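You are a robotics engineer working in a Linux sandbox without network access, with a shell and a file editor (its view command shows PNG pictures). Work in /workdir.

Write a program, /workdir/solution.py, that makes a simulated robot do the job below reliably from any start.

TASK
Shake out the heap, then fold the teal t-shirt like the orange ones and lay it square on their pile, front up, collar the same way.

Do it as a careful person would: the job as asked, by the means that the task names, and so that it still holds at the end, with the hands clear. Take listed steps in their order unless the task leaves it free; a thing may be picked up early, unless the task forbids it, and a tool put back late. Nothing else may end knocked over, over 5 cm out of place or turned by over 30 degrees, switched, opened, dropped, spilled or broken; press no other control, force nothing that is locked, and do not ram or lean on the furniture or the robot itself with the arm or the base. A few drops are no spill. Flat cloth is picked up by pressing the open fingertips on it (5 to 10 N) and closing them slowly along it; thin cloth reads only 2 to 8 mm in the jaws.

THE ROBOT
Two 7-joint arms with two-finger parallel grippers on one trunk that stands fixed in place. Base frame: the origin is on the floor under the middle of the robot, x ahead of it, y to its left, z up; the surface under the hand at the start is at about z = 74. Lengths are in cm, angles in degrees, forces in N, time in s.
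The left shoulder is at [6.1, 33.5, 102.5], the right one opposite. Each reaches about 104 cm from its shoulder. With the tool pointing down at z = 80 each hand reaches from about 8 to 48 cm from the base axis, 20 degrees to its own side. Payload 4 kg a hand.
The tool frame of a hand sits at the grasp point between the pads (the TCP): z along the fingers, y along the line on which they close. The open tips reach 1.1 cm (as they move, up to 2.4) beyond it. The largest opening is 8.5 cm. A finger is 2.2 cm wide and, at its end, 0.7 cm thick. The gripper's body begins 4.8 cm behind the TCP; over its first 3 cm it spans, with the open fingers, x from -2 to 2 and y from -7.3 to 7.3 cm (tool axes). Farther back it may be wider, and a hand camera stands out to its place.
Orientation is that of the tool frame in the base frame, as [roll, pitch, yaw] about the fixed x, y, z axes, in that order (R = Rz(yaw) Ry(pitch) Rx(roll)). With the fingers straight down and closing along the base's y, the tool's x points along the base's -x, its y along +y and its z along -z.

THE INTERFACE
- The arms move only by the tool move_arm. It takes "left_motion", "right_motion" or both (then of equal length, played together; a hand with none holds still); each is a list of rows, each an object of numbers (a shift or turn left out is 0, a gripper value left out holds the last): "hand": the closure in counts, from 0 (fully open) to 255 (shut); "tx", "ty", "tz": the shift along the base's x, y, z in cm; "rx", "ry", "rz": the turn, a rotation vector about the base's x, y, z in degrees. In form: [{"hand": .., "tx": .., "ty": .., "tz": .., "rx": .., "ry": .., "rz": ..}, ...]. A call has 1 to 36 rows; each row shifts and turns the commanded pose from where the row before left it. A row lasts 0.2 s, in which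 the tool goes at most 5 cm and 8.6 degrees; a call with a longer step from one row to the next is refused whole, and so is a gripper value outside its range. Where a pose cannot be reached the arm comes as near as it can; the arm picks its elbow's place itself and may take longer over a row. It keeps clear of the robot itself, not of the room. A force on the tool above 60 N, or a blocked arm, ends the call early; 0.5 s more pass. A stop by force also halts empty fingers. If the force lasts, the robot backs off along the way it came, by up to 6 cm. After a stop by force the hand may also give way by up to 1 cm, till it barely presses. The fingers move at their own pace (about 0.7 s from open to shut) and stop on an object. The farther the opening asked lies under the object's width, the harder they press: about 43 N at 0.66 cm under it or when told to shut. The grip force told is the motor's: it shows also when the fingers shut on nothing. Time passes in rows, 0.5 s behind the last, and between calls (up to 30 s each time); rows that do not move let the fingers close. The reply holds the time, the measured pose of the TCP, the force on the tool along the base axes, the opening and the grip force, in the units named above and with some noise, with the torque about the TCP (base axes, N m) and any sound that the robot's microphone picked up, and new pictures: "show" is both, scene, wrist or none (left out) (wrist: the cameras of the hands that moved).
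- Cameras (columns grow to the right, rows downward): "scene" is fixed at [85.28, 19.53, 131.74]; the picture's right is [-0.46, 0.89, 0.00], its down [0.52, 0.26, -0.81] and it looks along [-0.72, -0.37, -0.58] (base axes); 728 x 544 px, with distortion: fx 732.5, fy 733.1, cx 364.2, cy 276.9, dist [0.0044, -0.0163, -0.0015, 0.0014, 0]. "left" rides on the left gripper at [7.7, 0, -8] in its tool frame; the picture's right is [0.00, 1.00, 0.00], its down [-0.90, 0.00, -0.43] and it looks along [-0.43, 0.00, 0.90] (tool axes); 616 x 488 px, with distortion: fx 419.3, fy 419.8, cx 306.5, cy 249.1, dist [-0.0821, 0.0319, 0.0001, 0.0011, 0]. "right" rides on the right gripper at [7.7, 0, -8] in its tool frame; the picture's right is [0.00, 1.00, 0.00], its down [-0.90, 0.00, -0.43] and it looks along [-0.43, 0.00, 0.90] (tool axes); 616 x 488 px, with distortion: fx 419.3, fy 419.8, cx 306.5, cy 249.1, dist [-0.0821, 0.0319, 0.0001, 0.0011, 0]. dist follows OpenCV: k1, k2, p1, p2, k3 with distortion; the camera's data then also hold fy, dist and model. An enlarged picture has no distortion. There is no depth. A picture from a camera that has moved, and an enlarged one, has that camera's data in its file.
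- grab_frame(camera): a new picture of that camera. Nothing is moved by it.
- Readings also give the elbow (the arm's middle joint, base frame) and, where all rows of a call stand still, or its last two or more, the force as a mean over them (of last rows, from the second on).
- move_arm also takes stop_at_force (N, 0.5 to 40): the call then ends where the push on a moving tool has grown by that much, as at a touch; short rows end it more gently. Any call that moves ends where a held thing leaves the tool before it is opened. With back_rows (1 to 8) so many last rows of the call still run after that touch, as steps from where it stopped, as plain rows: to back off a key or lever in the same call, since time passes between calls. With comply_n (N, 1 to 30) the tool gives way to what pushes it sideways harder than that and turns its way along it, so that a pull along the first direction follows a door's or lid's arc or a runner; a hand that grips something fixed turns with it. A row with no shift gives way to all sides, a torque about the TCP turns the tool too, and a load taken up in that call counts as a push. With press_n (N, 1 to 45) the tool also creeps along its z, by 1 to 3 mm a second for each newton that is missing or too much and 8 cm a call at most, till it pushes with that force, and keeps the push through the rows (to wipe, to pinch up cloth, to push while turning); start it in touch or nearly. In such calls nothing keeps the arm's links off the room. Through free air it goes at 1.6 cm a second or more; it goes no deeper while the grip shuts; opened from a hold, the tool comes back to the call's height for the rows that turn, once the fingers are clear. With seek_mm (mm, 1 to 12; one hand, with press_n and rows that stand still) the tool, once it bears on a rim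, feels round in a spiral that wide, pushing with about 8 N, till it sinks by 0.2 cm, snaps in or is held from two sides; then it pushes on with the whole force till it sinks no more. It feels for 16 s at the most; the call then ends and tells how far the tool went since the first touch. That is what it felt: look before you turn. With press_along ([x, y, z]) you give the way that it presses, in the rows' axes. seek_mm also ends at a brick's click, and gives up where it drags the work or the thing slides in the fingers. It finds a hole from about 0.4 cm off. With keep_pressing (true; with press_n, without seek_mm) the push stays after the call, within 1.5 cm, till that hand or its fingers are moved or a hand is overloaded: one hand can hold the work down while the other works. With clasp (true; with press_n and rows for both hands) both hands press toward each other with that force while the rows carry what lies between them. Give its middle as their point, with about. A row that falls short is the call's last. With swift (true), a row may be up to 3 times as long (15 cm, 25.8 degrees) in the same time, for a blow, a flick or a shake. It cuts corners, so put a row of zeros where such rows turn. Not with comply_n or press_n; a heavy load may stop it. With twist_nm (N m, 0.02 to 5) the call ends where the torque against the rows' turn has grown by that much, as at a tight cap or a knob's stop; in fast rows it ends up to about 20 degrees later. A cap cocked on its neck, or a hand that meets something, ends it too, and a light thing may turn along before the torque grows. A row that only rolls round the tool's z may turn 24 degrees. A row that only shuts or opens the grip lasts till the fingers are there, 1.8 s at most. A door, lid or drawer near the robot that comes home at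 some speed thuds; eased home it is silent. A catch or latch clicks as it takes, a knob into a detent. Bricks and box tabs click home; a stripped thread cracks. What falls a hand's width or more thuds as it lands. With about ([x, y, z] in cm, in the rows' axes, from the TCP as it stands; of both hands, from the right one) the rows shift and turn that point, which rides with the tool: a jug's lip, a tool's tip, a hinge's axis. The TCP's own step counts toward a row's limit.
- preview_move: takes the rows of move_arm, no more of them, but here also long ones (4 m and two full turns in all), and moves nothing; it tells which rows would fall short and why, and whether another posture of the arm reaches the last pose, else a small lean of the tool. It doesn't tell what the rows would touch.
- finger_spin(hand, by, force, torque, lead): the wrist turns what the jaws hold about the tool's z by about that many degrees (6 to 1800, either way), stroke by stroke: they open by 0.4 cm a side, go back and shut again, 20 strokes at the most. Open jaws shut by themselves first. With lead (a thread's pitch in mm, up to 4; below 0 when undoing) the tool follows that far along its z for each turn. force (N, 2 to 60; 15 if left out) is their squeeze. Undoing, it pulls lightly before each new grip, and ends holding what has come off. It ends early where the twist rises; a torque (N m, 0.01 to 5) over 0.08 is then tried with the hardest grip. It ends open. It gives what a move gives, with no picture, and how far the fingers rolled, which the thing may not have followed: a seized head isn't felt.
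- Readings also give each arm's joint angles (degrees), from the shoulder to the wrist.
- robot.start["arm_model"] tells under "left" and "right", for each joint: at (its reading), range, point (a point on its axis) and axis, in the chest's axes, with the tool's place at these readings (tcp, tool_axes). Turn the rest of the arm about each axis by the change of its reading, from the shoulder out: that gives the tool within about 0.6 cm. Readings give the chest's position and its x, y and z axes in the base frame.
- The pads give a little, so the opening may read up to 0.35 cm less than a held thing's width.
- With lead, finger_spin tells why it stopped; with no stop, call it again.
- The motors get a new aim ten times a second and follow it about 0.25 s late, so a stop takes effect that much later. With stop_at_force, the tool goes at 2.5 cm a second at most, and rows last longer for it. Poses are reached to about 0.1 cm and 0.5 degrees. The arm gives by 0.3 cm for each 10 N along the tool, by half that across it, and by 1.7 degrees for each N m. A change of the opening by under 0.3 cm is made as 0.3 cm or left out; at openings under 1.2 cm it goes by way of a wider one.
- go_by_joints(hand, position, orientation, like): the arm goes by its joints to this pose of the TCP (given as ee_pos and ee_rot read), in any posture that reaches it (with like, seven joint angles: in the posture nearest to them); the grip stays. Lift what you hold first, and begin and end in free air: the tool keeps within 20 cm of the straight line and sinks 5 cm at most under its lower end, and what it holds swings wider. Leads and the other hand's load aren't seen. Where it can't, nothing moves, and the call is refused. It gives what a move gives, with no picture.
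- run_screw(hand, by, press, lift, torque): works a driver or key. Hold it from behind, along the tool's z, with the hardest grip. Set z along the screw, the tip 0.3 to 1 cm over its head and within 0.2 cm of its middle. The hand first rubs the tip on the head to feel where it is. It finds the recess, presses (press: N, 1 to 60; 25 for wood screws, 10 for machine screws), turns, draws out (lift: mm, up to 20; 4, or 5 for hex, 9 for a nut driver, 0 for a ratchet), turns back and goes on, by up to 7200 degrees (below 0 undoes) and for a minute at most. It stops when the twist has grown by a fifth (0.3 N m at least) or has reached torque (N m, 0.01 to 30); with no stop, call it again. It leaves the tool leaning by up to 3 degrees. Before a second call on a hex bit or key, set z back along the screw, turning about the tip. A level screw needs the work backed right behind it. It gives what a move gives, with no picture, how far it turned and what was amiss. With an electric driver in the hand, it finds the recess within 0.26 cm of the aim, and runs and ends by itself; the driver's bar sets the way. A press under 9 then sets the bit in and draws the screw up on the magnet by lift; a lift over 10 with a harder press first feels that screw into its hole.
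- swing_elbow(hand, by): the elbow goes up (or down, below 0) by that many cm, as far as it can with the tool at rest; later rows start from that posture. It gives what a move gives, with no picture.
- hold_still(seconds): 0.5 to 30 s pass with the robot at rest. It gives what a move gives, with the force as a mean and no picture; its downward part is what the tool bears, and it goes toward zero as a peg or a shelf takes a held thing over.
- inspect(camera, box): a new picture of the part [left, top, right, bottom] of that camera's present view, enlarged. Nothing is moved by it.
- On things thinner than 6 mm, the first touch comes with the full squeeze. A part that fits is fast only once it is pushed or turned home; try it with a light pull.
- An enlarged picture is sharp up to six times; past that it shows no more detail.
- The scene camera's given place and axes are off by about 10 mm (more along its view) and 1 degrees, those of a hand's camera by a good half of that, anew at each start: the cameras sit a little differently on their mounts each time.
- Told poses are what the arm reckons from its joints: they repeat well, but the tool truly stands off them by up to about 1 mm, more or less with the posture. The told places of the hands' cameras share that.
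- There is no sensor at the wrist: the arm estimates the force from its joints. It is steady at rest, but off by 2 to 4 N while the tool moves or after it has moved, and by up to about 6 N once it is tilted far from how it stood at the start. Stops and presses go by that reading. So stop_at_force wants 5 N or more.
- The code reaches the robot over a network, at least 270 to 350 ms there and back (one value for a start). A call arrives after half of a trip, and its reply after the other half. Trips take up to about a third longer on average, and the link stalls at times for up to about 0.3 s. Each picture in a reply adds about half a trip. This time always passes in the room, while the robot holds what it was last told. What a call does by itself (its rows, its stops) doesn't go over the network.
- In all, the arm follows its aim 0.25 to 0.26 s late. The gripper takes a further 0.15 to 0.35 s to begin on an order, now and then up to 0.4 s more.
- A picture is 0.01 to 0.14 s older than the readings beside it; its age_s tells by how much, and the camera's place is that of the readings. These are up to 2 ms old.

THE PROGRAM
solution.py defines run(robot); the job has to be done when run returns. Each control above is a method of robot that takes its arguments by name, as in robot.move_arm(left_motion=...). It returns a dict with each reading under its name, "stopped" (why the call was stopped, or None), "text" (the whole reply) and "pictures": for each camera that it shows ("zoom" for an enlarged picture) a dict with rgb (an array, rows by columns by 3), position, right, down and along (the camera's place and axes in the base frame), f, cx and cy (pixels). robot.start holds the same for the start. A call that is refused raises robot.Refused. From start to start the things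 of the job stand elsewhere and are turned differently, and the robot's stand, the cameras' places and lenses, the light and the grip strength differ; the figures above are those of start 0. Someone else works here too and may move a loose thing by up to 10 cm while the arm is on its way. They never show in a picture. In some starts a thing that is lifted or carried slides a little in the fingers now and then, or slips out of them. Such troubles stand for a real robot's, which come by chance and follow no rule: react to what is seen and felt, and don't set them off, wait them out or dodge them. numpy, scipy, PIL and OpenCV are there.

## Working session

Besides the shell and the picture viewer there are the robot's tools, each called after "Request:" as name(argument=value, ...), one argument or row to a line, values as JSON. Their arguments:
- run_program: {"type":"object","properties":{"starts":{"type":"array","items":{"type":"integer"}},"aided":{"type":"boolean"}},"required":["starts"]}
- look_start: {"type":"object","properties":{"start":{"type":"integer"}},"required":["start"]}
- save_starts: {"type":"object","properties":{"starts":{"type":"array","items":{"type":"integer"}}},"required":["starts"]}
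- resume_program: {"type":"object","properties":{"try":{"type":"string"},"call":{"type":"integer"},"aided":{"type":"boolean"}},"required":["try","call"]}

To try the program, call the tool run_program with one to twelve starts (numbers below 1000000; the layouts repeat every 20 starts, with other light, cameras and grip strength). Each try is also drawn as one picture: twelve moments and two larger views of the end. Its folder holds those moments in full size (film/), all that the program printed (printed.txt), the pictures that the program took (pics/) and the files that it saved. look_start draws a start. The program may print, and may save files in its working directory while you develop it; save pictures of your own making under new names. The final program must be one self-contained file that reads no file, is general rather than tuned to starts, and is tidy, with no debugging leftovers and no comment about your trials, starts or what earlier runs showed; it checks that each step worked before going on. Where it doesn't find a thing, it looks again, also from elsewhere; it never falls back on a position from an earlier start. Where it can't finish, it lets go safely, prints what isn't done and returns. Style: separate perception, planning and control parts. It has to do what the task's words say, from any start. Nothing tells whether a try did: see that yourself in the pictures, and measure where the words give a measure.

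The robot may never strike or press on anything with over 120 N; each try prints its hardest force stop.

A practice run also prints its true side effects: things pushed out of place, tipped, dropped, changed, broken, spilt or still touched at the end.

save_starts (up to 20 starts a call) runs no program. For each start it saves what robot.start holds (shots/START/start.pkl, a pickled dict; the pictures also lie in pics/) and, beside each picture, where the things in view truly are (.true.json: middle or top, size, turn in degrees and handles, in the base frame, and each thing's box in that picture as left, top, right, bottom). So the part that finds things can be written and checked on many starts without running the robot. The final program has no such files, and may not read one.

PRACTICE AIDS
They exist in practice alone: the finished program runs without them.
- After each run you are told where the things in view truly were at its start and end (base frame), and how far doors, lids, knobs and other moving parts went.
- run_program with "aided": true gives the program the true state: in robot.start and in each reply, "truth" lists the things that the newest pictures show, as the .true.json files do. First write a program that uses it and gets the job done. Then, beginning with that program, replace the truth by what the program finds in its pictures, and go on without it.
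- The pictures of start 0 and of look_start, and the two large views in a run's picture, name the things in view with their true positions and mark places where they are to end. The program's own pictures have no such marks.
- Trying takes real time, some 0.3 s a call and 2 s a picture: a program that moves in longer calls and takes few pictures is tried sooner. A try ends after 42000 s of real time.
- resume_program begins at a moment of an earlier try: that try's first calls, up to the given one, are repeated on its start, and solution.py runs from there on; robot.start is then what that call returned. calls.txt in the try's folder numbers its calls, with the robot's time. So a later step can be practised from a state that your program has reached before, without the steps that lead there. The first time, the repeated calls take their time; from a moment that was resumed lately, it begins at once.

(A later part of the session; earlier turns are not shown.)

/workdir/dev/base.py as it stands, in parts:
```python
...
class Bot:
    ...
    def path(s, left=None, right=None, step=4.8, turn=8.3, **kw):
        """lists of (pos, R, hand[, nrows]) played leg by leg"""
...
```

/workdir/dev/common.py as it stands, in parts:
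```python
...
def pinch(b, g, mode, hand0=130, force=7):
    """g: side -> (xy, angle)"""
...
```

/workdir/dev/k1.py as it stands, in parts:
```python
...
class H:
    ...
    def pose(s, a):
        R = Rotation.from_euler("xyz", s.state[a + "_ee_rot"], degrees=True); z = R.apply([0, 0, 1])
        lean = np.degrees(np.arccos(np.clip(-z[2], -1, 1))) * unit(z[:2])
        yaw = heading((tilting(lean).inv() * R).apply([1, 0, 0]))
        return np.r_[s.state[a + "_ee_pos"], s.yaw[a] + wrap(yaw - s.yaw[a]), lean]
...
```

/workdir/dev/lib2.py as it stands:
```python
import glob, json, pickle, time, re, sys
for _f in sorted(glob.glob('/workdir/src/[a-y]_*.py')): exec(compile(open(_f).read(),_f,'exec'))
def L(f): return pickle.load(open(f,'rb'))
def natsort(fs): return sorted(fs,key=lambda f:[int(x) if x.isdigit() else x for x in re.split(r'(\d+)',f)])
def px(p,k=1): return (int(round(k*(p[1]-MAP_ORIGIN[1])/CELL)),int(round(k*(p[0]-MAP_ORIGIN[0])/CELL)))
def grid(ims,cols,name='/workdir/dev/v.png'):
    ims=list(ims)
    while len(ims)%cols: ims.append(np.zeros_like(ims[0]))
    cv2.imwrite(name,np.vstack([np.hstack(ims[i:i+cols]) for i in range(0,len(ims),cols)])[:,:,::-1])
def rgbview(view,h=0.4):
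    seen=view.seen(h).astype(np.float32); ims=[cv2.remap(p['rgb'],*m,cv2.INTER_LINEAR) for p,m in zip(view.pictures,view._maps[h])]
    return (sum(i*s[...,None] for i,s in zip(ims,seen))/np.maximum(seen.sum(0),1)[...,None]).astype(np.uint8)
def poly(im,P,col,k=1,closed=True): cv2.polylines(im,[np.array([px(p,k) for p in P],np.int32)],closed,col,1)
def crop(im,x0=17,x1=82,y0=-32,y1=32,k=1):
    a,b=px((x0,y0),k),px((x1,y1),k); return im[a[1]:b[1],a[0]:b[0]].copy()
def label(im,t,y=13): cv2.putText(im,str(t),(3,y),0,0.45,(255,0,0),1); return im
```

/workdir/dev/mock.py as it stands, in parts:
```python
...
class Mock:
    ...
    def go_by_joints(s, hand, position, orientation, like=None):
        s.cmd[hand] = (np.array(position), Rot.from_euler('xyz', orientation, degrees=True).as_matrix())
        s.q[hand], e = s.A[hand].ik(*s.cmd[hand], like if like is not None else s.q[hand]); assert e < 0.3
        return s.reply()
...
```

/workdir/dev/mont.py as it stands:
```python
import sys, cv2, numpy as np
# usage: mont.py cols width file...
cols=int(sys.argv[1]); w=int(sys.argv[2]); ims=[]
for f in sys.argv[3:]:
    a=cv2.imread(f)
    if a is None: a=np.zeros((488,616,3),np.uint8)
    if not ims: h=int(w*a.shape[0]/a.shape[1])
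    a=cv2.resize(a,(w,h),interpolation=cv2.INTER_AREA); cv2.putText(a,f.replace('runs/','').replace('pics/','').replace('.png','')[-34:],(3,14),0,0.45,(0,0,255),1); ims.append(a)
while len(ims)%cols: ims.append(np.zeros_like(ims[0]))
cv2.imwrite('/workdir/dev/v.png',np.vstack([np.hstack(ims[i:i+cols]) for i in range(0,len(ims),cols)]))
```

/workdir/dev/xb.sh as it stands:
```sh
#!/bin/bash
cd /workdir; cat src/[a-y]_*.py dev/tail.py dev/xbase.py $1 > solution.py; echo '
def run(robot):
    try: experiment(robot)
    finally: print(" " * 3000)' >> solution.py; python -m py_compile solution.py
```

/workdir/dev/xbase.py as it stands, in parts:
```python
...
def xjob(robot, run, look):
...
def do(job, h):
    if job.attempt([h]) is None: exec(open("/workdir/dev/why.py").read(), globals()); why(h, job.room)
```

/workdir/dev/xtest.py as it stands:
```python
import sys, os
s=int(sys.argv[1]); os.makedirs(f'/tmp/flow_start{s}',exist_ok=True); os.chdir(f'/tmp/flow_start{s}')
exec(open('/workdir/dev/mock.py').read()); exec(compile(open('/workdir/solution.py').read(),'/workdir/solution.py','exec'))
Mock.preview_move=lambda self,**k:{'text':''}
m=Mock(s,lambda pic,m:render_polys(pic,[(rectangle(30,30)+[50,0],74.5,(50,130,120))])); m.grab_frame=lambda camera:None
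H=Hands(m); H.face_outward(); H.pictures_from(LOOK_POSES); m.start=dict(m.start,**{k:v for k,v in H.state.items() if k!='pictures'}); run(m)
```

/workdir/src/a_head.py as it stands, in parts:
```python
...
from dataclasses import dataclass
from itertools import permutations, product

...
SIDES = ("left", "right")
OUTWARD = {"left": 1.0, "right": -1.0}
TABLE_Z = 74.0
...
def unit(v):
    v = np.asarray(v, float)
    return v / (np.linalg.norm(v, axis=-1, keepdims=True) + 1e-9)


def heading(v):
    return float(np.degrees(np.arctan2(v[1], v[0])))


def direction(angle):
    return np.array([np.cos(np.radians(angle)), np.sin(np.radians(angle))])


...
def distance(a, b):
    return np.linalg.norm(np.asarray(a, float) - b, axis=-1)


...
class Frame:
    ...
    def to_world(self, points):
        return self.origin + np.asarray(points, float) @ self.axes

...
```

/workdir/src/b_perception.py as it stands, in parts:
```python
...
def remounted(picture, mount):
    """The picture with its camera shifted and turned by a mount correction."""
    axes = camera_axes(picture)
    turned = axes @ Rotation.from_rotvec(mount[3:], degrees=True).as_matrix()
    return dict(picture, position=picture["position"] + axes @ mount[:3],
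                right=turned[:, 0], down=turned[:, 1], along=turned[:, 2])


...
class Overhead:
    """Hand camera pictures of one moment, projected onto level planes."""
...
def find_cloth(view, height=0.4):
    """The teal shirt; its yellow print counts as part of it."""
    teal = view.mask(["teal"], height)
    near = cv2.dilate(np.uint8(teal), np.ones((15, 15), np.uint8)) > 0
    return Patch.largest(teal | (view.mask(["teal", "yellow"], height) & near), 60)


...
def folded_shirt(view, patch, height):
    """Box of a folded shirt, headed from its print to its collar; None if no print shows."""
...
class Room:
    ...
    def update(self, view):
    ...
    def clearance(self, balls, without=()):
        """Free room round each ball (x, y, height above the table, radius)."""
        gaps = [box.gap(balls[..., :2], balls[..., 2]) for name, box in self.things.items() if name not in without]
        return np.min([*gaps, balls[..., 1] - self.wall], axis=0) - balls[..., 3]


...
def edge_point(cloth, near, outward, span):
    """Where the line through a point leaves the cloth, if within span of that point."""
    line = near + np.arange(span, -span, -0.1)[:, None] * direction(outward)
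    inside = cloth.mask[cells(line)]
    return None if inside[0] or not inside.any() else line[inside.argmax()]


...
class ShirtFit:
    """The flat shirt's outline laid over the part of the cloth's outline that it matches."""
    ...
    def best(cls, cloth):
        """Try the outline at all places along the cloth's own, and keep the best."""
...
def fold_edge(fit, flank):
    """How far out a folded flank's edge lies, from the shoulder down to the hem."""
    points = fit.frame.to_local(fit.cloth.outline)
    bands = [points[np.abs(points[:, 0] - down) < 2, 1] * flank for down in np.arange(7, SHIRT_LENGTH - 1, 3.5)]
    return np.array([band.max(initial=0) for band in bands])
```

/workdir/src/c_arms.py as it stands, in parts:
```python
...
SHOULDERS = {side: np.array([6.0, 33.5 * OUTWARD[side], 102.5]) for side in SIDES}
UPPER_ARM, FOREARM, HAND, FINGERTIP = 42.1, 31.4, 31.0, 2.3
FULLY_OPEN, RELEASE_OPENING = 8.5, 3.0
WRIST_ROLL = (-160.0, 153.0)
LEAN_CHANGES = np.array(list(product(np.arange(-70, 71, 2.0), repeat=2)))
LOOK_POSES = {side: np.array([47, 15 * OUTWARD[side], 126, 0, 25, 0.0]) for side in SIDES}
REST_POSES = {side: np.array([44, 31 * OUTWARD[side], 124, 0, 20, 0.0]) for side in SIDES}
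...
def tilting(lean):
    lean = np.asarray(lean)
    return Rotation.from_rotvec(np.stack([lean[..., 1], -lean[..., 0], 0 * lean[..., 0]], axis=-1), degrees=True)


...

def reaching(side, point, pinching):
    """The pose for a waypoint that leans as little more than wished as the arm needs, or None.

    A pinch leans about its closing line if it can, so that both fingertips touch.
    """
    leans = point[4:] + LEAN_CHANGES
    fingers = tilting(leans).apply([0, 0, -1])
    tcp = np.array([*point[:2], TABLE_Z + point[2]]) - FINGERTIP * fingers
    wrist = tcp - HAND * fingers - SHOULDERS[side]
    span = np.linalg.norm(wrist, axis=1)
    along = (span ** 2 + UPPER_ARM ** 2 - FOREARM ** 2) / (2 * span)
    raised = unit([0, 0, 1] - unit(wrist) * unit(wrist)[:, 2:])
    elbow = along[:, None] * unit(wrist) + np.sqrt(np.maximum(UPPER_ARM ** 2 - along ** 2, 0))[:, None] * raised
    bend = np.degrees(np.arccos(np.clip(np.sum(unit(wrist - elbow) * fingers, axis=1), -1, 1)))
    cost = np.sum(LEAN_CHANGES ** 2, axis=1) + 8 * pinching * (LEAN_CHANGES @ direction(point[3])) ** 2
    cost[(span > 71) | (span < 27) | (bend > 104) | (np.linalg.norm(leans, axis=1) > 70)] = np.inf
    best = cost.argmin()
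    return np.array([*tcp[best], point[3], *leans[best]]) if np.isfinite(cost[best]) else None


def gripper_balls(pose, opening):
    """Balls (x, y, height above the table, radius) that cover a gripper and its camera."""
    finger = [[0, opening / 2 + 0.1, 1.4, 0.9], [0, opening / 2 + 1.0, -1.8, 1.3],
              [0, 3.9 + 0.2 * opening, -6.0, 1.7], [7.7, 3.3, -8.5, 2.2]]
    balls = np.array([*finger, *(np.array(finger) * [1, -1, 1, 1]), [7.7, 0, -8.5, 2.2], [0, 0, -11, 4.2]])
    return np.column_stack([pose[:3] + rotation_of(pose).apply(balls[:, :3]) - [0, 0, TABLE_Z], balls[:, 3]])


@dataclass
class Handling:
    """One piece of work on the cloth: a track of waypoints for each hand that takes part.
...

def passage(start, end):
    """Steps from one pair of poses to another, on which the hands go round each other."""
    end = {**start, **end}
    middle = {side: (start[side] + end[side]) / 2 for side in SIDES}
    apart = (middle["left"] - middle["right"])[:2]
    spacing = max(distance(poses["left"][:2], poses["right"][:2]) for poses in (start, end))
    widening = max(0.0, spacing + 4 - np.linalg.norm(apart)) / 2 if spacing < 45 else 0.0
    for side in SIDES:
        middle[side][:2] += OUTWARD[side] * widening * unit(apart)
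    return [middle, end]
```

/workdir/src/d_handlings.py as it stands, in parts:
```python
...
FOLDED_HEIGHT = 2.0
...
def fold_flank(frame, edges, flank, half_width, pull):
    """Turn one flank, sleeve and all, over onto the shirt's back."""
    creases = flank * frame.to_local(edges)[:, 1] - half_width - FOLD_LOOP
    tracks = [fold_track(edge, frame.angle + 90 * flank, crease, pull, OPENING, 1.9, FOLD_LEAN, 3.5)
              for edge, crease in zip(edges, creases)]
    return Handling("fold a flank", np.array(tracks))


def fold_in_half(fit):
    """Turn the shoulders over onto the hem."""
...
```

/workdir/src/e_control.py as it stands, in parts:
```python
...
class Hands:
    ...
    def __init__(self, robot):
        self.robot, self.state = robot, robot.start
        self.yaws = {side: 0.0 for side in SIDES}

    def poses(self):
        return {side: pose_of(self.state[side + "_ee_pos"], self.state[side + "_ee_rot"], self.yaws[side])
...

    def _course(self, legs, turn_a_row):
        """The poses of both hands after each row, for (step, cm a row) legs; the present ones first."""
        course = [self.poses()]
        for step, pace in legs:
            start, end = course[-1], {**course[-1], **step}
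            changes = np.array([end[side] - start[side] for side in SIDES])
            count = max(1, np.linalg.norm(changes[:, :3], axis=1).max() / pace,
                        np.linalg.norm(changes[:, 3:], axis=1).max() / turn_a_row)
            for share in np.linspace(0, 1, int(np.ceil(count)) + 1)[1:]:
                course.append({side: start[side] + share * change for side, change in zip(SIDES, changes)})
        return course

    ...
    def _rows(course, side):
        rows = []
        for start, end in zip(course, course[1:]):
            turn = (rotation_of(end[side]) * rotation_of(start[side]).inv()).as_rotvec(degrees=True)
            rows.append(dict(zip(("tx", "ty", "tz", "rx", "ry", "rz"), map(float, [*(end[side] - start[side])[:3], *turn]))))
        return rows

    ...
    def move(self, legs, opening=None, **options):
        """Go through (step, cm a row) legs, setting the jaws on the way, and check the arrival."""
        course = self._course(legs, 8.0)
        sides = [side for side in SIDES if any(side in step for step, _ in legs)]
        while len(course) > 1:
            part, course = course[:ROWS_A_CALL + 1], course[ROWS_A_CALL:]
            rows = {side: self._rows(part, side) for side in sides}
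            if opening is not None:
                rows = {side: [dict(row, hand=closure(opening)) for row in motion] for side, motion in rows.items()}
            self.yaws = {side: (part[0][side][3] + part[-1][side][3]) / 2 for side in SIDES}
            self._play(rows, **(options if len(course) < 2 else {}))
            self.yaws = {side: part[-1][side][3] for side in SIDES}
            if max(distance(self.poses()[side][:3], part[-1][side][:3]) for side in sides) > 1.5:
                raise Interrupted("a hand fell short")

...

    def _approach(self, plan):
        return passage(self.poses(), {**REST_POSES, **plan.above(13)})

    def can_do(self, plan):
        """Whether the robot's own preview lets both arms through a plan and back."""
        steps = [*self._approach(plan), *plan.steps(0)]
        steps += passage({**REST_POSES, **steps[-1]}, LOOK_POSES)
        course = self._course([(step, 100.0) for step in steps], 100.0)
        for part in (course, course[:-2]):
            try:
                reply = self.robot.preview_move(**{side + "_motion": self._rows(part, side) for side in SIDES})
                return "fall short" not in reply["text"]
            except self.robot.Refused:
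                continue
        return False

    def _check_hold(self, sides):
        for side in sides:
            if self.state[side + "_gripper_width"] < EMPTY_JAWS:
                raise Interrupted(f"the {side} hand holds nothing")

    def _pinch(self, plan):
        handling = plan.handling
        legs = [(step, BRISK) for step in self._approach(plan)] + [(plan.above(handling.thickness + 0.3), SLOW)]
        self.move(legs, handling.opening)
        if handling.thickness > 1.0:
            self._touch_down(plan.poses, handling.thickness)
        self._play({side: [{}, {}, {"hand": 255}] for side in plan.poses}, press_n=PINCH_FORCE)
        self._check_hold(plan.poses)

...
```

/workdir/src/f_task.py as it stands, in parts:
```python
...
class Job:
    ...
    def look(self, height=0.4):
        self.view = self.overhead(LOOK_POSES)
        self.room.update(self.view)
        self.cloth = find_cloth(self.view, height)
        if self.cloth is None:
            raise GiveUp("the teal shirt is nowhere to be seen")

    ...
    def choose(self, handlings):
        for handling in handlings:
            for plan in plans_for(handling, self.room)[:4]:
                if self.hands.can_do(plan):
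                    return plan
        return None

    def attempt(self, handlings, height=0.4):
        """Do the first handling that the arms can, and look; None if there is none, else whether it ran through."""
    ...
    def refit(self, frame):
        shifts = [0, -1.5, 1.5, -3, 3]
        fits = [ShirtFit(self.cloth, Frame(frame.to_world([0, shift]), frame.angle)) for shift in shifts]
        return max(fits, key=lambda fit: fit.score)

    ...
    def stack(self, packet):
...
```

View /workdir/dev/v.png

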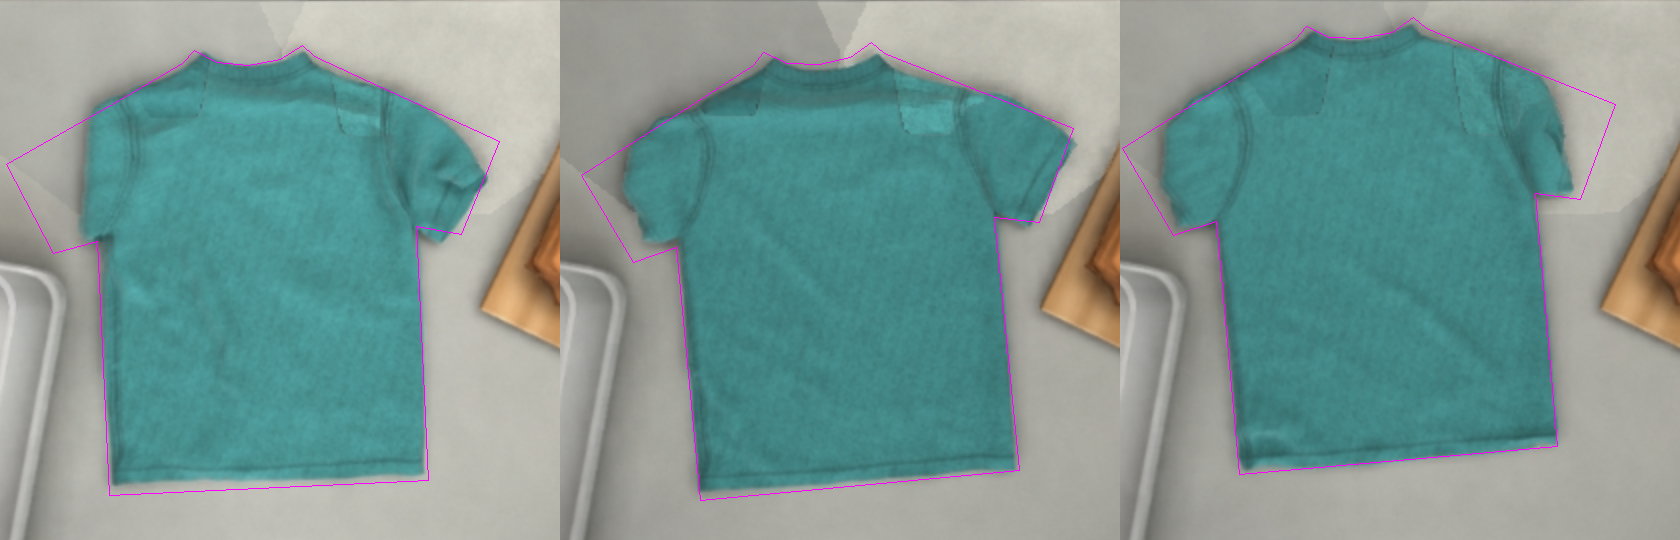

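```bash
cd /workdir; cat >> dev/xbase.py <<'EOF'
def flank_edges(job, fit, flank):
    return np.array([edge_point(job.cloth, fit.frame.to_world([d, flank * s]), fit.frame.angle + 90 * flank, span) for d, s, span in ((13.5, 21, 7), (40.5, 16, 3))])
def report(job, fit): print("   frame", fit.frame.origin.round(1), round(fit.frame.angle, 1), "edges", fold_edge(fit, 1).round(1), fold_edge(fit, -1).round(1))
EOF
cat > dev/x1.py <<'EOF'
def experiment(robot):
    job = xjob(robot, "008", 2)
    fit = ShirtFit.best(job.cloth); report(job, fit)
    do(job, fold_flank(fit.frame, flank_edges(job, fit, 1), 1, 9.45, 0))
    fit = job.refit(fit.frame); report(job, fit)
    do(job, fold_flank(fit.frame, flank_edges(job, fit, -1), -1, 9.45, 0))
    fit = job.refit(fit.frame); report(job, fit)
    job.attempt(fold_in_half(fit), 1.2)
    packet = folded_shirt(job.view, job.cloth, FOLDED_HEIGHT); print(packet)
    job.stack(packet)
EOF
dev/xb.sh dev/x1.py; python dev/xtest.py 4 2>&1 | cut -c1-250 | head -12
```

```text
   t=1.5 real=0 n=3 {'show': 'wrist'} None | l [47.0, 15.0, 126.0] F[0, 0, 0] w8.5 g20 q7=-33.0 el[10, 33, 144] | r [47.0, -15.0, 126.0] F[0, 0, 0] w8.5 g20 q7=-33.0 el[10, -32, 144] |
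   frame [28.7 -2.3] 5.5 edges [21.3 24.1 24.  22.1 19.7 16.  16.  15.9 15.8 15.6 15.6] [19.5 20.6 20.6 19.3 15.6 15.7 15.9 15.9 15.9 15.9 15.9]
DO fold a flank {'right': ([40.0, 21.1, 76.3, 5.5, 0.0, 0.0], [42.1, -0.4, 77.8, 5.5, -3.4, 34.8]), 'left': ([67.6, 15.8, 76.3, 5.5, 0.0, 0.0], [67.9, 10.4, 77.9, 5.5, 4.6, 28.8])}
   t=7.0 real=0 n=23 {} None | l [67.6, 15.8, 77.0] F[0, 0, 0] w4.2 g20 q7=-27.0 el[42, 26, 123] | r [40.0, 21.1, 77.0] F[0, 0, 0] w4.2 g20 q7=-65.0 el[31, -6, 122] |
   t=8.5 real=0 n=3 {'press_n': 7.0} None | r [40.0, 21.1, 77.0] F[0, 0, 0] w0.5 g20 q7=-65.0 el[31, -6, 122] | l [67.6, 15.8, 77.0] F[0, 0, 0] w0.5 g20 q7=-27.0 el[42, 26, 123] |
   t=11.6 real=0 n=11 {'show': 'scene'} None | l [67.9, 10.4, 77.9] F[0, 0, 0] w0.5 g20 q7=-42.0 el[40, 11, 114] | r [42.1, -0.4, 77.8] F[0, 0, 0] w0.5 g20 q7=-33.0 el[40, -40, 126] |
   t=12.7 real=0 n=1 {} None | r [42.1, -0.4, 77.8] F[0, 0, 0] w3.0 g20 q7=-33.0 el[40, -40, 126] | l [67.9, 10.4, 77.9] F[0, 0, 0] w3.0 g20 q7=-42.0 el[40, 11, 114] |
   t=14.8 real=0 n=6 {} None | l [68.0, 7.0, 89.9] F[0, 0, 0] w3.0 g20 q7=-41.0 el[37, 11, 121] | r [42.4, -3.9, 89.8] F[0, 0, 0] w3.0 g20 q7=-32.0 el[33, -46, 132] |
   t=17.9 real=0 n=11 {'show': 'wrist'} None | l [47.0, 15.0, 126.0] F[0, 0, 0] w8.5 g20 q7=-31.0 el[9, 32, 144] | r [47.0, -15.0, 126.0] F[0, 0, 0] w8.5 g20 q7=-43.0 el[14, -37, 144] |
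LOOK 1 active 13 None
   frame [31.2 -1.8] 1.7 edges [16.6 16.5 16.4 16.3 16.2 16.1 16.  15.9 15.8  0.   0. ] [12.7 12.8 12.9 13.  13.1 13.2 13.3 13.4 13.3  0.   0. ]
                                                                                                                                                                                                                                                          
```

```bash
cd /workdir; sed -i '1i FOLD_LEAN = 15.0' dev/x1.py; dev/xb.sh dev/x1.py
```

```text
(no output)
```

Request:
resume_program(
  try="008_start4",
  call=48,
  aided=true,
)

```text
start 4: the program crashed; ended at 233 s after 18 calls; force stops 0; side effects: none; picture: runs/009_start4/film.png
truly, at the start (base frame, cm): teal t-shirt middle [48.5, -1.3, 77.4], its own corners (two of the hem, then the upper outer ends) [[47.8, -5.7, 74.1], [45.8, -0.7, 74.2], [47.5, 10.3, 74.1], [54.3, -5.2, 74.1]], the middle of its top edge [48.6, 1.6, 79.7], 18% lying open; folded orange t-shirt middle [45.9, 36.0, 78.0], turned -115.0 degrees; folded orange t-shirt middle [46.7, 36.3, 75.9], turned -117.0 degrees; laundry board middle [46.6, 36.2, 74.4], turned -116.0 degrees; laundry tub middle [65.4, -33.8, 78.2], turned -100.0 degrees
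truly, at the end (base frame, cm): teal t-shirt middle [49.6, -1.4, 74.6], its own corners (two of the hem, then the upper outer ends) [[70.8, 12.4, 75.1], [72.7, -13.1, 75.0], [41.3, -19.0, 74.1], [40.3, -0.9, 75.6]], the middle of its top edge [30.2, -0.8, 74.2], 77% lying open
                                                                                                                                                                                                                                                                                                                                                                                                                                                                                                                                                                                                                                                                                                                                                                                                                                                                                                                                                                                                                                                                                                                                                                                                                                                                                       
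Traceback (most recent call last):
  File "solution.py", line 1320, in run
    try: experiment(robot)
         ~~~~~~~~~~^^^^^^^
  File "solution.py", line 1315, in experiment
    job.attempt(fold_in_half(fit), 1.2)
    ~~~~~~~~~~~^^^^^^^^^^^^^^^^^^^^^^^^
  File "solution.py", line 1116, in attempt
    self.look(height)
    ~~~~~~~~~^^^^^^^^
  File "solution.py", line 1070, in look
    self.view = self.overhead(LOOK_POSES)
                ~~~~~~~~~~~~~^^^^^^^^^^^^
  File "solution.py", line 1241, in overhead
    view = _overhead(self, poses); SEQ[0] += 1
  File "solution.py", line 1066, in overhead
    pictures = self.hands.pictures_from(poses)
  File "solution.py", line 977, in pictures_from
    self.move([(step, BRISK) for step in [*passage(self.poses(), poses), poses]], FULLY_OPEN, show="wrist")
    ~~~~~~~~~^^^^^^^^^^^^^^^^^^^^^^^^^^^^^^^^^^^^^^^^^^^^^^^^^^^^^^^^^^^^^^^^^^^^^^^^^^^^^^^^^^^^^^^^^^^^^^
  File "solution.py", line 973, in move
    raise Interrupted("a hand fell short")
<run_path>.Interrupted: a hand fell short
```

```bash
cd /workdir; grep -v "^ *$" runs/009_start4/printed.txt | cut -c1-300 | head -32; K=1.1 C=4 python dev/looks.py 009 4:1-9; cp dev/v.png /tmp/a.png; python dev/mont.py 3 400 runs/009_start4/film/{09,10,11}*.png; python -c "
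import cv2,numpy as np
a=cv2.imread('/tmp/a.png'); b=cv2.imread('dev/v.png'); w=max(a.shape[1],b.shape[1])
cv2.imwrite('dev/v.png',np.vstack([np.pad(x,((0,0),(0,w-x.shape[1]),(0,0))) for x in (a,b)]))"
```

```text
   frame [28.7 -2.3] 5.5 edges [21.3 24.1 24.  22.1 19.7 16.  16.  15.9 15.8 15.6 15.6] [19.5 20.6 20.6 19.3 15.6 15.7 15.9 15.9 15.9 15.9 15.9]
DO fold a flank {'right': ([40.0, 21.1, 76.3, 5.5, 0.0, 0.0], [42.0, 0.3, 78.1, 5.5, -1.4, 14.9]), 'left': ([67.6, 15.8, 76.3, 5.5, 0.0, 0.0], [68.1, 10.9, 78.1, 5.5, -1.4, 14.9])}
   t=195.5 real=402 n=23 {} None | l [67.7, 15.7, 77.0] F[-1.5, 1.9, 1.1] w4.2 g0.0 q7=-36.8 el[44, 31, 121] | r [40.0, 21.0, 77.0] F[0.6, -0.9, -0.9] w4.2 g0.1 q7=-73.6 el[35, -8, 120] |
   t=198.5 real=427 n=3 {'press_n': 7.0} None | r [40.1, 21.1, 76.6] F[0.3, -1.4, 6.0] w0.28 g37.4 q7=-73.3 el[35, -7, 119] | l [67.8, 15.7, 76.6] F[-2.1, 2.4, 6.7] w0.2 g37.0 q7=-36.6 el[44, 31, 121] |
   t=201.5 real=500 n=11 {'show': 'scene'} None | l [68.0, 10.9, 77.6] F[-0.4, 1.9, 1.7] w0.2 g36.9 q7=-40.9 el[44, 20, 116] | r [41.8, 0.3, 77.5] F[0.1, -1.4, -2.2] w0.28 g36.7 q7=-67.1 el[39, -31, 129] |
   t=203.1 real=539 n=1 {} None | r [41.9, 0.3, 77.6] F[-0.6, -0.1, -2.7] w3.0 g0.0 q7=-67.2 el[39, -31, 129] | l [68.1, 11.0, 77.6] F[-1.2, 2.0, 1.3] w3.0 g0.1 q7=-40.7 el[44, 20, 116] |
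   t=205.0 real=582 n=6 {} None | l [68.2, 7.4, 90.2] F[-0.9, 1.7, 0.3] w3.0 g0.1 q7=-40.4 el[41, 18, 121] | r [42.3, -3.3, 90.1] F[-0.5, -0.1, -1.9] w3.0 g0.1 q7=-57.4 el[33, -37, 134] |
   t=208.2 real=586 n=11 {'show': 'wrist'} None | l [47.0, 15.0, 125.9] F[-0.6, 0.4, 3.2] w8.53 g0.0 q7=-34.4 el[10, 33, 144] | r [47.0, -15.0, 126.0] F[-0.7, -0.2, -1.5] w8.53 g0.0 q7=-43.9 el[14, -37, 144] |
LOOK 1 active 18 {'own_corners': [[70.8, 12.4, 75.1], [72.7, -13.1, 75.0], [41.3, -19.0, 74.1], [40.3, -0.9, 75.7]], 'neck': [30.2, -0.8, 74.2], 'lies_open': 0.77, 'top_z': 77.1}
   frame [28.1  0.1] 3.1 edges [ 9.5  9.5  9.4  9.3  9.9 10.3 10.6 10.9 11.5 12.  12.2] [20.6 21.5 21.9 20.8 16.3 16.3 16.3 16.2 16.1 16.1 15.9]
   preview refuses fold a flank {'left': [43.0, -20.0, 76.0, -177.0, 0.0, 0.0], 'right': [69.0, -12.0, 76.0, 3.0, 0.0, 0.0]}
DO fold a flank {'right': ([42.7, -19.7, 76.3, 180.5, 0.0, 0.0], [41.8, -2.1, 78.1, 183.1, 0.8, -15.0]), 'left': ([68.7, -12.3, 76.2, 3.1, 16.0, -2.0], [69.1, -6.5, 78.1, 3.1, 0.8, -15.0])}
   t=213.4 real=593 n=34 {} stopped in row 10 (right hand): the arm was blocked (upper arm on something outside); the commanded pose is now the measured one | l [56.6, 8.7, 113.5] F[-0.8, 2.0, 3.5] w4.2 g0.1 q7=-44.1 el[22, 30, 141] | r [43.1, -19.2, 114.2] F[0.4, -0.3, -2.0] w4.15 g0.1 q7=12.6 el[1
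fold a flank: stopped in row 10 (right hand): the arm was blocked (upper arm on something outside); the commanded pose is now the measured one
   t=214.9 real=595 n=1 {} None | l [56.6, 8.7, 113.5] F[-0.6, 2.0, 3.3] w4.53 g0.1 q7=-44.1 el[22, 30, 141] | r [43.1, -19.2, 114.2] F[0.6, -0.2, -1.8] w4.47 g0.2 q7=12.6 el[13, -43, 143] |
   t=215.8 real=596 n=1 {} None | l [56.6, 8.7, 113.5] F[-0.7, 2.0, 3.4] w4.53 g0.1 q7=-44.1 el[22, 30, 141] | r [43.0, -19.2, 114.2] F[0.4, -0.3, -1.9] w4.47 g0.1 q7=12.6 el[13, -43, 143] |
   t=218.5 real=600 n=9 {'show': 'wrist'} None | l [47.0, 15.0, 126.0] F[-0.4, 2.3, 2.8] w8.53 g0.2 q7=-34.4 el[10, 33, 144] | r [47.0, -15.0, 126.0] F[1.2, 0.0, -2.6] w8.47 g0.0 q7=-42.5 el[14, -37, 144] |
LOOK 2 active 24 {'own_corners': [[70.8, 12.4, 75.1], [72.7, -13.1, 75.0], [41.3, -19.0, 74.1], [40.3, -0.9, 75.7]], 'neck': [30.2, -0.8, 74.2], 'lies_open': 0.77, 'top_z': 77.1}
   frame [28.2 -0.1] 3.5 edges [ 9.7  9.7  9.6  9.4 10.  10.4 10.6 11.  11.4 11.9 12.2] [20.6 21.5 21.7 20.6 16.3 16.2 16.1 16.2 16.1 16.  15.9]
DO fold in half {'left': ([31.1, 3.5, 76.3, -86.5, 0.0, 0.0], [63.2, 5.5, 78.5, -86.5, 0.0, 0.0]), 'right': ([34.1, -10.7, 76.3, 93.5, 0.0, 0.0], [62.0, -9.0, 78.5, 93.5, 0.0, 0.0])}
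   t=225.5 real=624 n=24 {} None | l [30.7, 5.3, 77.6] F[-1.8, 31.0, 4.0] w5.2 g0.1 q7=1.3 el[30, 23, 136] | r [33.9, -12.1, 77.3] F[2.7, -31.2, -3.8] w5.28 g0.0 q7=-4.8 el[38, -37, 130] |
fold in half: a hand fell short
   t=226.9 real=657 n=1 {} None | l [30.7, 5.3, 77.5] F[-2.6, 31.5, 3.7] w4.53 g0.1 q7=1.2 el[30, 23, 136] | r [33.8, -12.1, 77.3] F[3.2, -31.2, -4.1] w4.47 g0.0 q7=-5.1 el[38, -37, 130] |
   t=228.8 real=677 n=6 {} None | l [31.2, 5.1, 93.9] F[-2.3, 35.9, 5.2] w4.53 g0.0 q7=21.6 el[20, 32, 142] | r [34.2, -12.1, 93.8] F[1.9, -34.3, -6.8] w4.47 g0.1 q7=15.4 el[29, -44, 136] |
   t=232.6 real=682 n=15 {'show': 'wrist'} None | l [47.0, 13.4, 126.1] F[0.8, 0.9, 0.9] w8.53 g0.1 q7=-33.7 el[14, 32, 144] | r [46.9, -13.6, 126.5] F[-0.4, -0.3, -2.6] w8.47 g0.1 q7=-44.2 el[18, -36, 143] |
Traceback (most recent call last):
  File "solution.py", line 1320, in run
    try: experiment(robot)
```

View /workdir/dev/v.png

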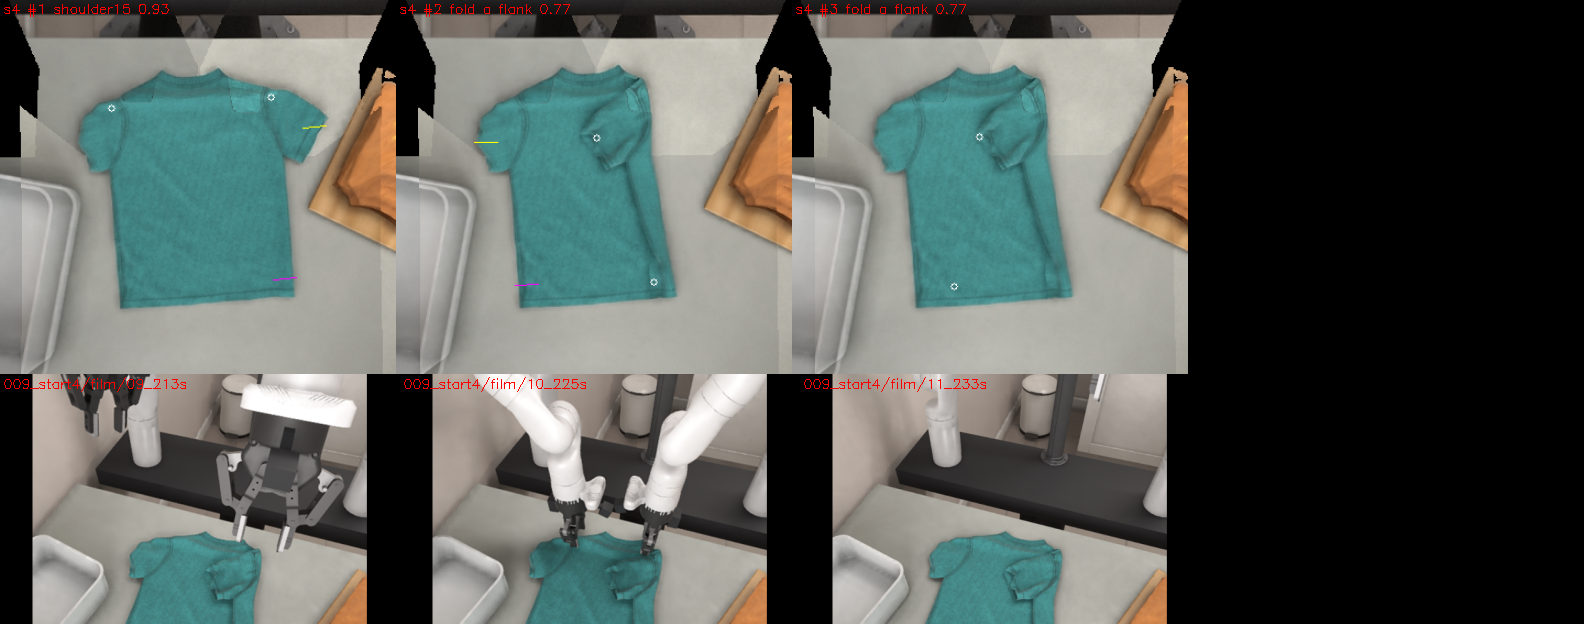

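```bash
cd /workdir; mkdir -p dev/old; cp -r src dev/old/src_006; python - <<'EOF'
p='src/c_arms.py'; s=open(p).read()
a=s.index("def reaching("); b=s.index("def gripper_balls(")
s=s[:a]+'''def arm_shape(side, tcp, fingers):
    """Wrist and raised elbow, both from the shoulder, for a TCP and the way its fingers point."""
    wrist = tcp - HAND * fingers - SHOULDERS[side]
    span, toward = np.linalg.norm(wrist, axis=-1, keepdims=True), unit(wrist)
    along = (span ** 2 + UPPER_ARM ** 2 - FOREARM ** 2) / (2 * span)
    raised = unit([0, 0, 1] - toward * toward[..., 2:])
    return wrist, along * toward + np.sqrt(np.maximum(UPPER_ARM ** 2 - along ** 2, 0)) * raised


def reaching(side, point, pinching):
    """The pose for a waypoint that leans as little more than wished as the arm needs, or None.

    A pinch leans about its closing line if it can, so that both fingertips touch.
    """
    leans = point[4:] + LEAN_CHANGES
    fingers = tilting(leans).apply([0, 0, -1])
    tcp = np.array([*point[:2], TABLE_Z + point[2]]) - FINGERTIP * fingers
    wrist, elbow = arm_shape(side, tcp, fingers)
    span = np.linalg.norm(wrist, axis=1)
    bend = np.degrees(np.arccos(np.clip(np.sum(unit(wrist - elbow) * fingers, axis=1), -1, 1)))
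    cost = np.sum(LEAN_CHANGES ** 2, axis=1) + 8 * pinching * (LEAN_CHANGES @ direction(point[3])) ** 2
    cost[(span > 71) | (span < 27) | (bend > 104) | (np.linalg.norm(leans, axis=1) > 70)] = np.inf
    best = cost.argmin()
    return np.array([*tcp[best], point[3], *leans[best]]) if np.isfinite(cost[best]) else None


def outer_elbow(side, poses, wrist_roll):
    """The y that an elbow may swing out to; it swings as the camera is rolled inward."""
    wrist, elbow = arm_shape(side, poses[:, :3], tilting(poses[:, 4:]).apply([0, 0, -1]))
    swing = 5 + 12 * np.clip(-wrist_roll / 110, 0, 1)
    return SHOULDERS[side][1] + elbow[:, 1] + OUTWARD[side] * swing * unit(wrist[:, :2])[:, 0]


'''+s[b:]
a=s.index("@dataclass\nclass Handling")
s=s[:a]+'''def passage(start, end):
    """Steps from one pair of poses to another, on which the hands go round each other."""
    end = {**start, **end}
    middle = {side: (start[side] + end[side]) / 2 for side in SIDES}
    apart = (middle["left"] - middle["right"])[:2]
    spacing = max(distance(poses["left"][:2], poses["right"][:2]) for poses in (start, end))
    widening = max(0.0, spacing + 4 - np.linalg.norm(apart)) / 2 if spacing < 45 else 0.0
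    for side in SIDES:
        middle[side][:2] += OUTWARD[side] * widening * unit(apart)
    return [middle, end]


@dataclass
class Handling:
    """One piece of work on the cloth: a track of waypoints for each hand that takes part.

    A track begins where the hand pinches. The hand opens before the last two waypoints.
    """
    name: str
    tracks: np.ndarray
    opening: float
    thickness: float = 0.4      # of the cloth at the pinch, at most
    twist: float = 10.0         # by which a hand may turn less than its track
    shake_at: int = None
    onto: tuple = ()            # things that the cloth is to be laid on


@dataclass
class Plan:
    """A handling with a hand and its poses chosen for each track."""
    handling: Handling
    poses: dict

    def steps(self, start, stop=None):
        return [{side: poses[index] for side, poses in self.poses.items()}
                for index in range(self.handling.tracks.shape[1])[start:stop]]

    def above(self, height):
        """The poses so high over the pinch."""
        return {side: poses[0] + [0, 0, height, 0, 0, 0] for side, poses in self.poses.items()}

    @property
    def approach(self):
        return passage(LOOK_POSES, {**REST_POSES, **self.above(13)})

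    @property
    def route(self):
        """Both hands' poses from the looking poses through the work and back."""
        work = [{**REST_POSES, **step} for step in self.steps(0)]
        return [LOOK_POSES, *self.approach, *work, *passage(work[-1], LOOK_POSES)]


def keeps_clear(poses, handling, room):
    """Whether a gripper keeps off the things on the table, and pinches over the table."""
    openings = [0.5] * (len(poses) - 4) + [RELEASE_OPENING] * 3
    way = [(poses[0] + [0, 0, height, 0, 0, 0], handling.opening) for height in (0, 3, 6)]
    for start, end, opening in zip(poses, poses[1:], openings):
        way += [(pose, opening) for pose in np.linspace(start, end, 4)[1:] if pose[2] < TABLE_Z + 16]
    balls = np.array([gripper_balls(pose, opening) for pose, opening in way])
    return room.clearance(balls, handling.onto).min() > 0.3 and balls[0, [0, 4], 0].min() > room.table_edge + 0.4


def keeps_apart(plan):
    """Whether the grippers and their cameras keep off each other all the way."""
    route = plan.route
    for start, end in zip(route, route[1:]):
        for share in np.arange(1, 6) / 5:
            left, right = (gripper_balls(start[side] + share * (end[side] - start[side]), plan.handling.opening)
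                           for side in SIDES)
            if (distance(left[:, None, :3], right[:, :3]) - left[:, None, 3] - right[:, 3]).min() < 1.5:
                return False
    return True


def track_poses(side, track, handling, room):
    """Cost and poses of each way round in which a hand can follow a track freely.

    A hand whose camera is in the way may tip that camera up.
    """
    for camera, tipping in product((-90, 90), (0, 20)):
        tipped = track + [[0, 0, 0, 0, *(tipping * direction(across + camera))] for across in track[:, 3]]
        poses = [reaching(side, point, index == 0) for index, point in enumerate(tipped)]
        if any(pose is None for pose in poses) or abs(poses[0][4:] @ direction(track[0, 3])) > 12:
            continue
        poses = np.array(poses)
        bearings = np.array([heading(pose[:3] - SHOULDERS[side]) for pose in poses])
        wished_roll = OUTWARD[side] * (track[:, 3] + camera - bearings)
        wished_roll -= 360 * round((wished_roll.min() + wished_roll.max()) / 720)
        wrist_roll = np.clip(wished_roll, *WRIST_ROLL)
        poses[:, 3] = bearings + OUTWARD[side] * wrist_roll
        twist, elbow_room = np.abs(wished_roll - wrist_roll).max(), outer_elbow(side, poses, wrist_roll).min() - room.wall
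        if twist <= handling.twist and elbow_room > 6 and keeps_clear(poses, handling, room):
            leaning = np.abs(poses[:, 4:] - track[:, 4:]).max(axis=0).sum()
            crossing = max(0.0, -(OUTWARD[side] * poses[:, 1]).min())
            yield np.abs(wrist_roll).max() / 10 + twist + leaning + crossing + 3 * max(0.0, 10 - elbow_room), poses


def plans_for(handling, room):
    """The ways in which the hands can do a handling without meeting anything, easiest first."""
    found = []
    for sides in permutations(SIDES, len(handling.tracks)):
        if len(sides) == 2:
            apart = unit((handling.tracks[0] - handling.tracks[1])[:, :2]) * OUTWARD[sides[0]]
            if apart[:, 1].min() < -0.45:
                continue
        choices = [list(track_poses(side, track, handling, room)) for side, track in zip(sides, handling.tracks)]
        for choice in product(*choices):
            costs, poses = zip(*choice)
            found.append((sum(costs), Plan(handling, dict(zip(sides, poses)))))
    return filter(keeps_apart, (plan for _, plan in sorted(found, key=lambda item: item[0])))
'''
open(p,'w').write(s)

p='src/e_control.py'; s=open(p).read()
a=s.index("    def _approach(self, plan):"); b=s.index("    def _check_hold(")
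s=s[:a]+'''    def can_do(self, plan):
        """Whether the robot's own preview lets both arms through a plan and back."""
        course = self._course([(step, 100.0) for step in plan.route], 100.0)
        for part in (course, course[:-2]):
            try:
                reply = self.robot.preview_move(**{side + "_motion": self._rows(part, side) for side in SIDES})
                return "fall short" not in reply["text"]
            except self.robot.Refused:
                continue
        return False

'''+s[b:]
s=s.replace("for step in self._approach(plan)]","for step in plan.approach]")
s=s.replace('''    def _course(self''','''    def keep_posture(self):
        """At the looking poses: bring back an elbow that has wandered since the first look."""
        self.postures = self.postures or self.state
        for side in SIDES:
            if distance(self.state[side + "_elbow"], self.postures[side + "_elbow"]) > 2.5:
                self.state = self.robot.go_by_joints(
                    hand=side, position=self.postures[side + "_ee_pos"], orientation=self.postures[side + "_ee_rot"],
                    like=self.postures[side + "_joint angles"])

    def _course(self''')
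s=s.replace("        self.yaws = {side: 0.0 for side in SIDES}\n","        self.yaws = {side: 0.0 for side in SIDES}\n        self.postures = None\n")
s=s.replace("part[-1][side][:3]) for side in sides) > 1.5:","part[-1][side][:3]) for side in sides) > 2.5:")
open(p,'w').write(s)
p='src/f_task.py'; s=open(p).read()
s=s.replace("        self.room.update(self.view)\n        self.cloth","        self.hands.keep_posture()\n        self.room.update(self.view)\n        self.cloth")
s=s.replace("plans_for(handling, self.room)[:4]","islice(plans_for(handling, self.room), 4)")
open(p,'w').write(s)
p='src/a_head.py'; s=open(p).read()
s=s.replace("from itertools import permutations, product","from itertools import islice, permutations, product"); open(p,'w').write(s)
EOF
cat > dev/why.py <<'EOF'
def why(handling, room):
    for sides in permutations(SIDES, len(handling.tracks)):
        if len(sides)==2:
            apart = unit((handling.tracks[0] - handling.tracks[1])[:, :2]) * OUTWARD[sides[0]]
            if apart[:,1].min() < -0.45: print('   ',sides,'cross',apart[:,1].min().round(2)); continue
        for side,track in zip(sides,handling.tracks):
            res=[]
            for camera, tipping in product((-90, 90), (0, 20)):
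                tipped = track + [[0, 0, 0, 0, *(tipping * direction(across + camera))] for across in track[:, 3]]
                poses=[reaching(side,p,i==0) for i,p in enumerate(tipped)]
                if any(p is None for p in poses): res.append(f'unreach{[i for i,p in enumerate(poses) if p is None]}'); continue
                poses=np.array(poses); ln=abs(poses[0,4:]@direction(track[0,3]))
                bearings = np.array([heading(pose[:3] - SHOULDERS[side]) for pose in poses])
                w = OUTWARD[side] * (track[:, 3] + camera - bearings); w -= 360 * round((w.min() + w.max()) / 720); r=np.clip(w,*WRIST_ROLL)
                poses[:, 3] = bearings + OUTWARD[side] * r
                res.append(f"ln{ln:.0f} roll{w.min():.0f}..{w.max():.0f} el{outer_elbow(side,poses,r).min()-room.wall:.0f} {'ok' if keeps_clear(poses,handling,room) else 'HIT'}")
            print('   ',side,track[0,:2].round().tolist(),res)
EOF
cat > dev/t_top.py <<'EOF'
exec(open('/workdir/dev/lib2.py').read())
import os
if not os.path.exists('/workdir/dev/samples.pkl'):
    M=L('/workdir/dev/mounts004.pkl'); S=[]
    for f in natsort(glob.glob('/workdir/runs/004_start*/laid*.pkl')):
        s=int(re.search(r'start(\d+)',f).group(1)); r=L(f)
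        if len([a for a in SIDES if a in r['pictures']])==2: S.append((f[14:-4],[remounted(r['pictures'][a],M[s][a]) for a in SIDES],r['truth']))
    for run,s,ks in (('006',0,range(5,12)),('006',4,range(3,9)),('006',10,(3,4,6)),('008',4,(1,2,3)),('009',4,(1,))):
        for k in ks: d=L(f'/workdir/runs/{run}_start{s}/look{k:02d}.pkl'); S.append((f'{run}_{s}_{k}',d['pictures'],d['truth']))
    out=[]
    for n,p,t in S:
        v=Overhead(p); c=find_cloth(v); t=[x for x in t if 'teal' in x['name']]
        if c and t: out.append((n,(c.mask,c.outline,c.normals),rgbview(v),t[0]))
    pickle.dump(out,open('/workdir/dev/samples.pkl','wb'))
EOF
python dev/t_top.py; ls -la dev/samples.pkl
```

```text
-rw-r--r-- 1 agent agent 83129454 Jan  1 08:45 dev/samples.pkl
```

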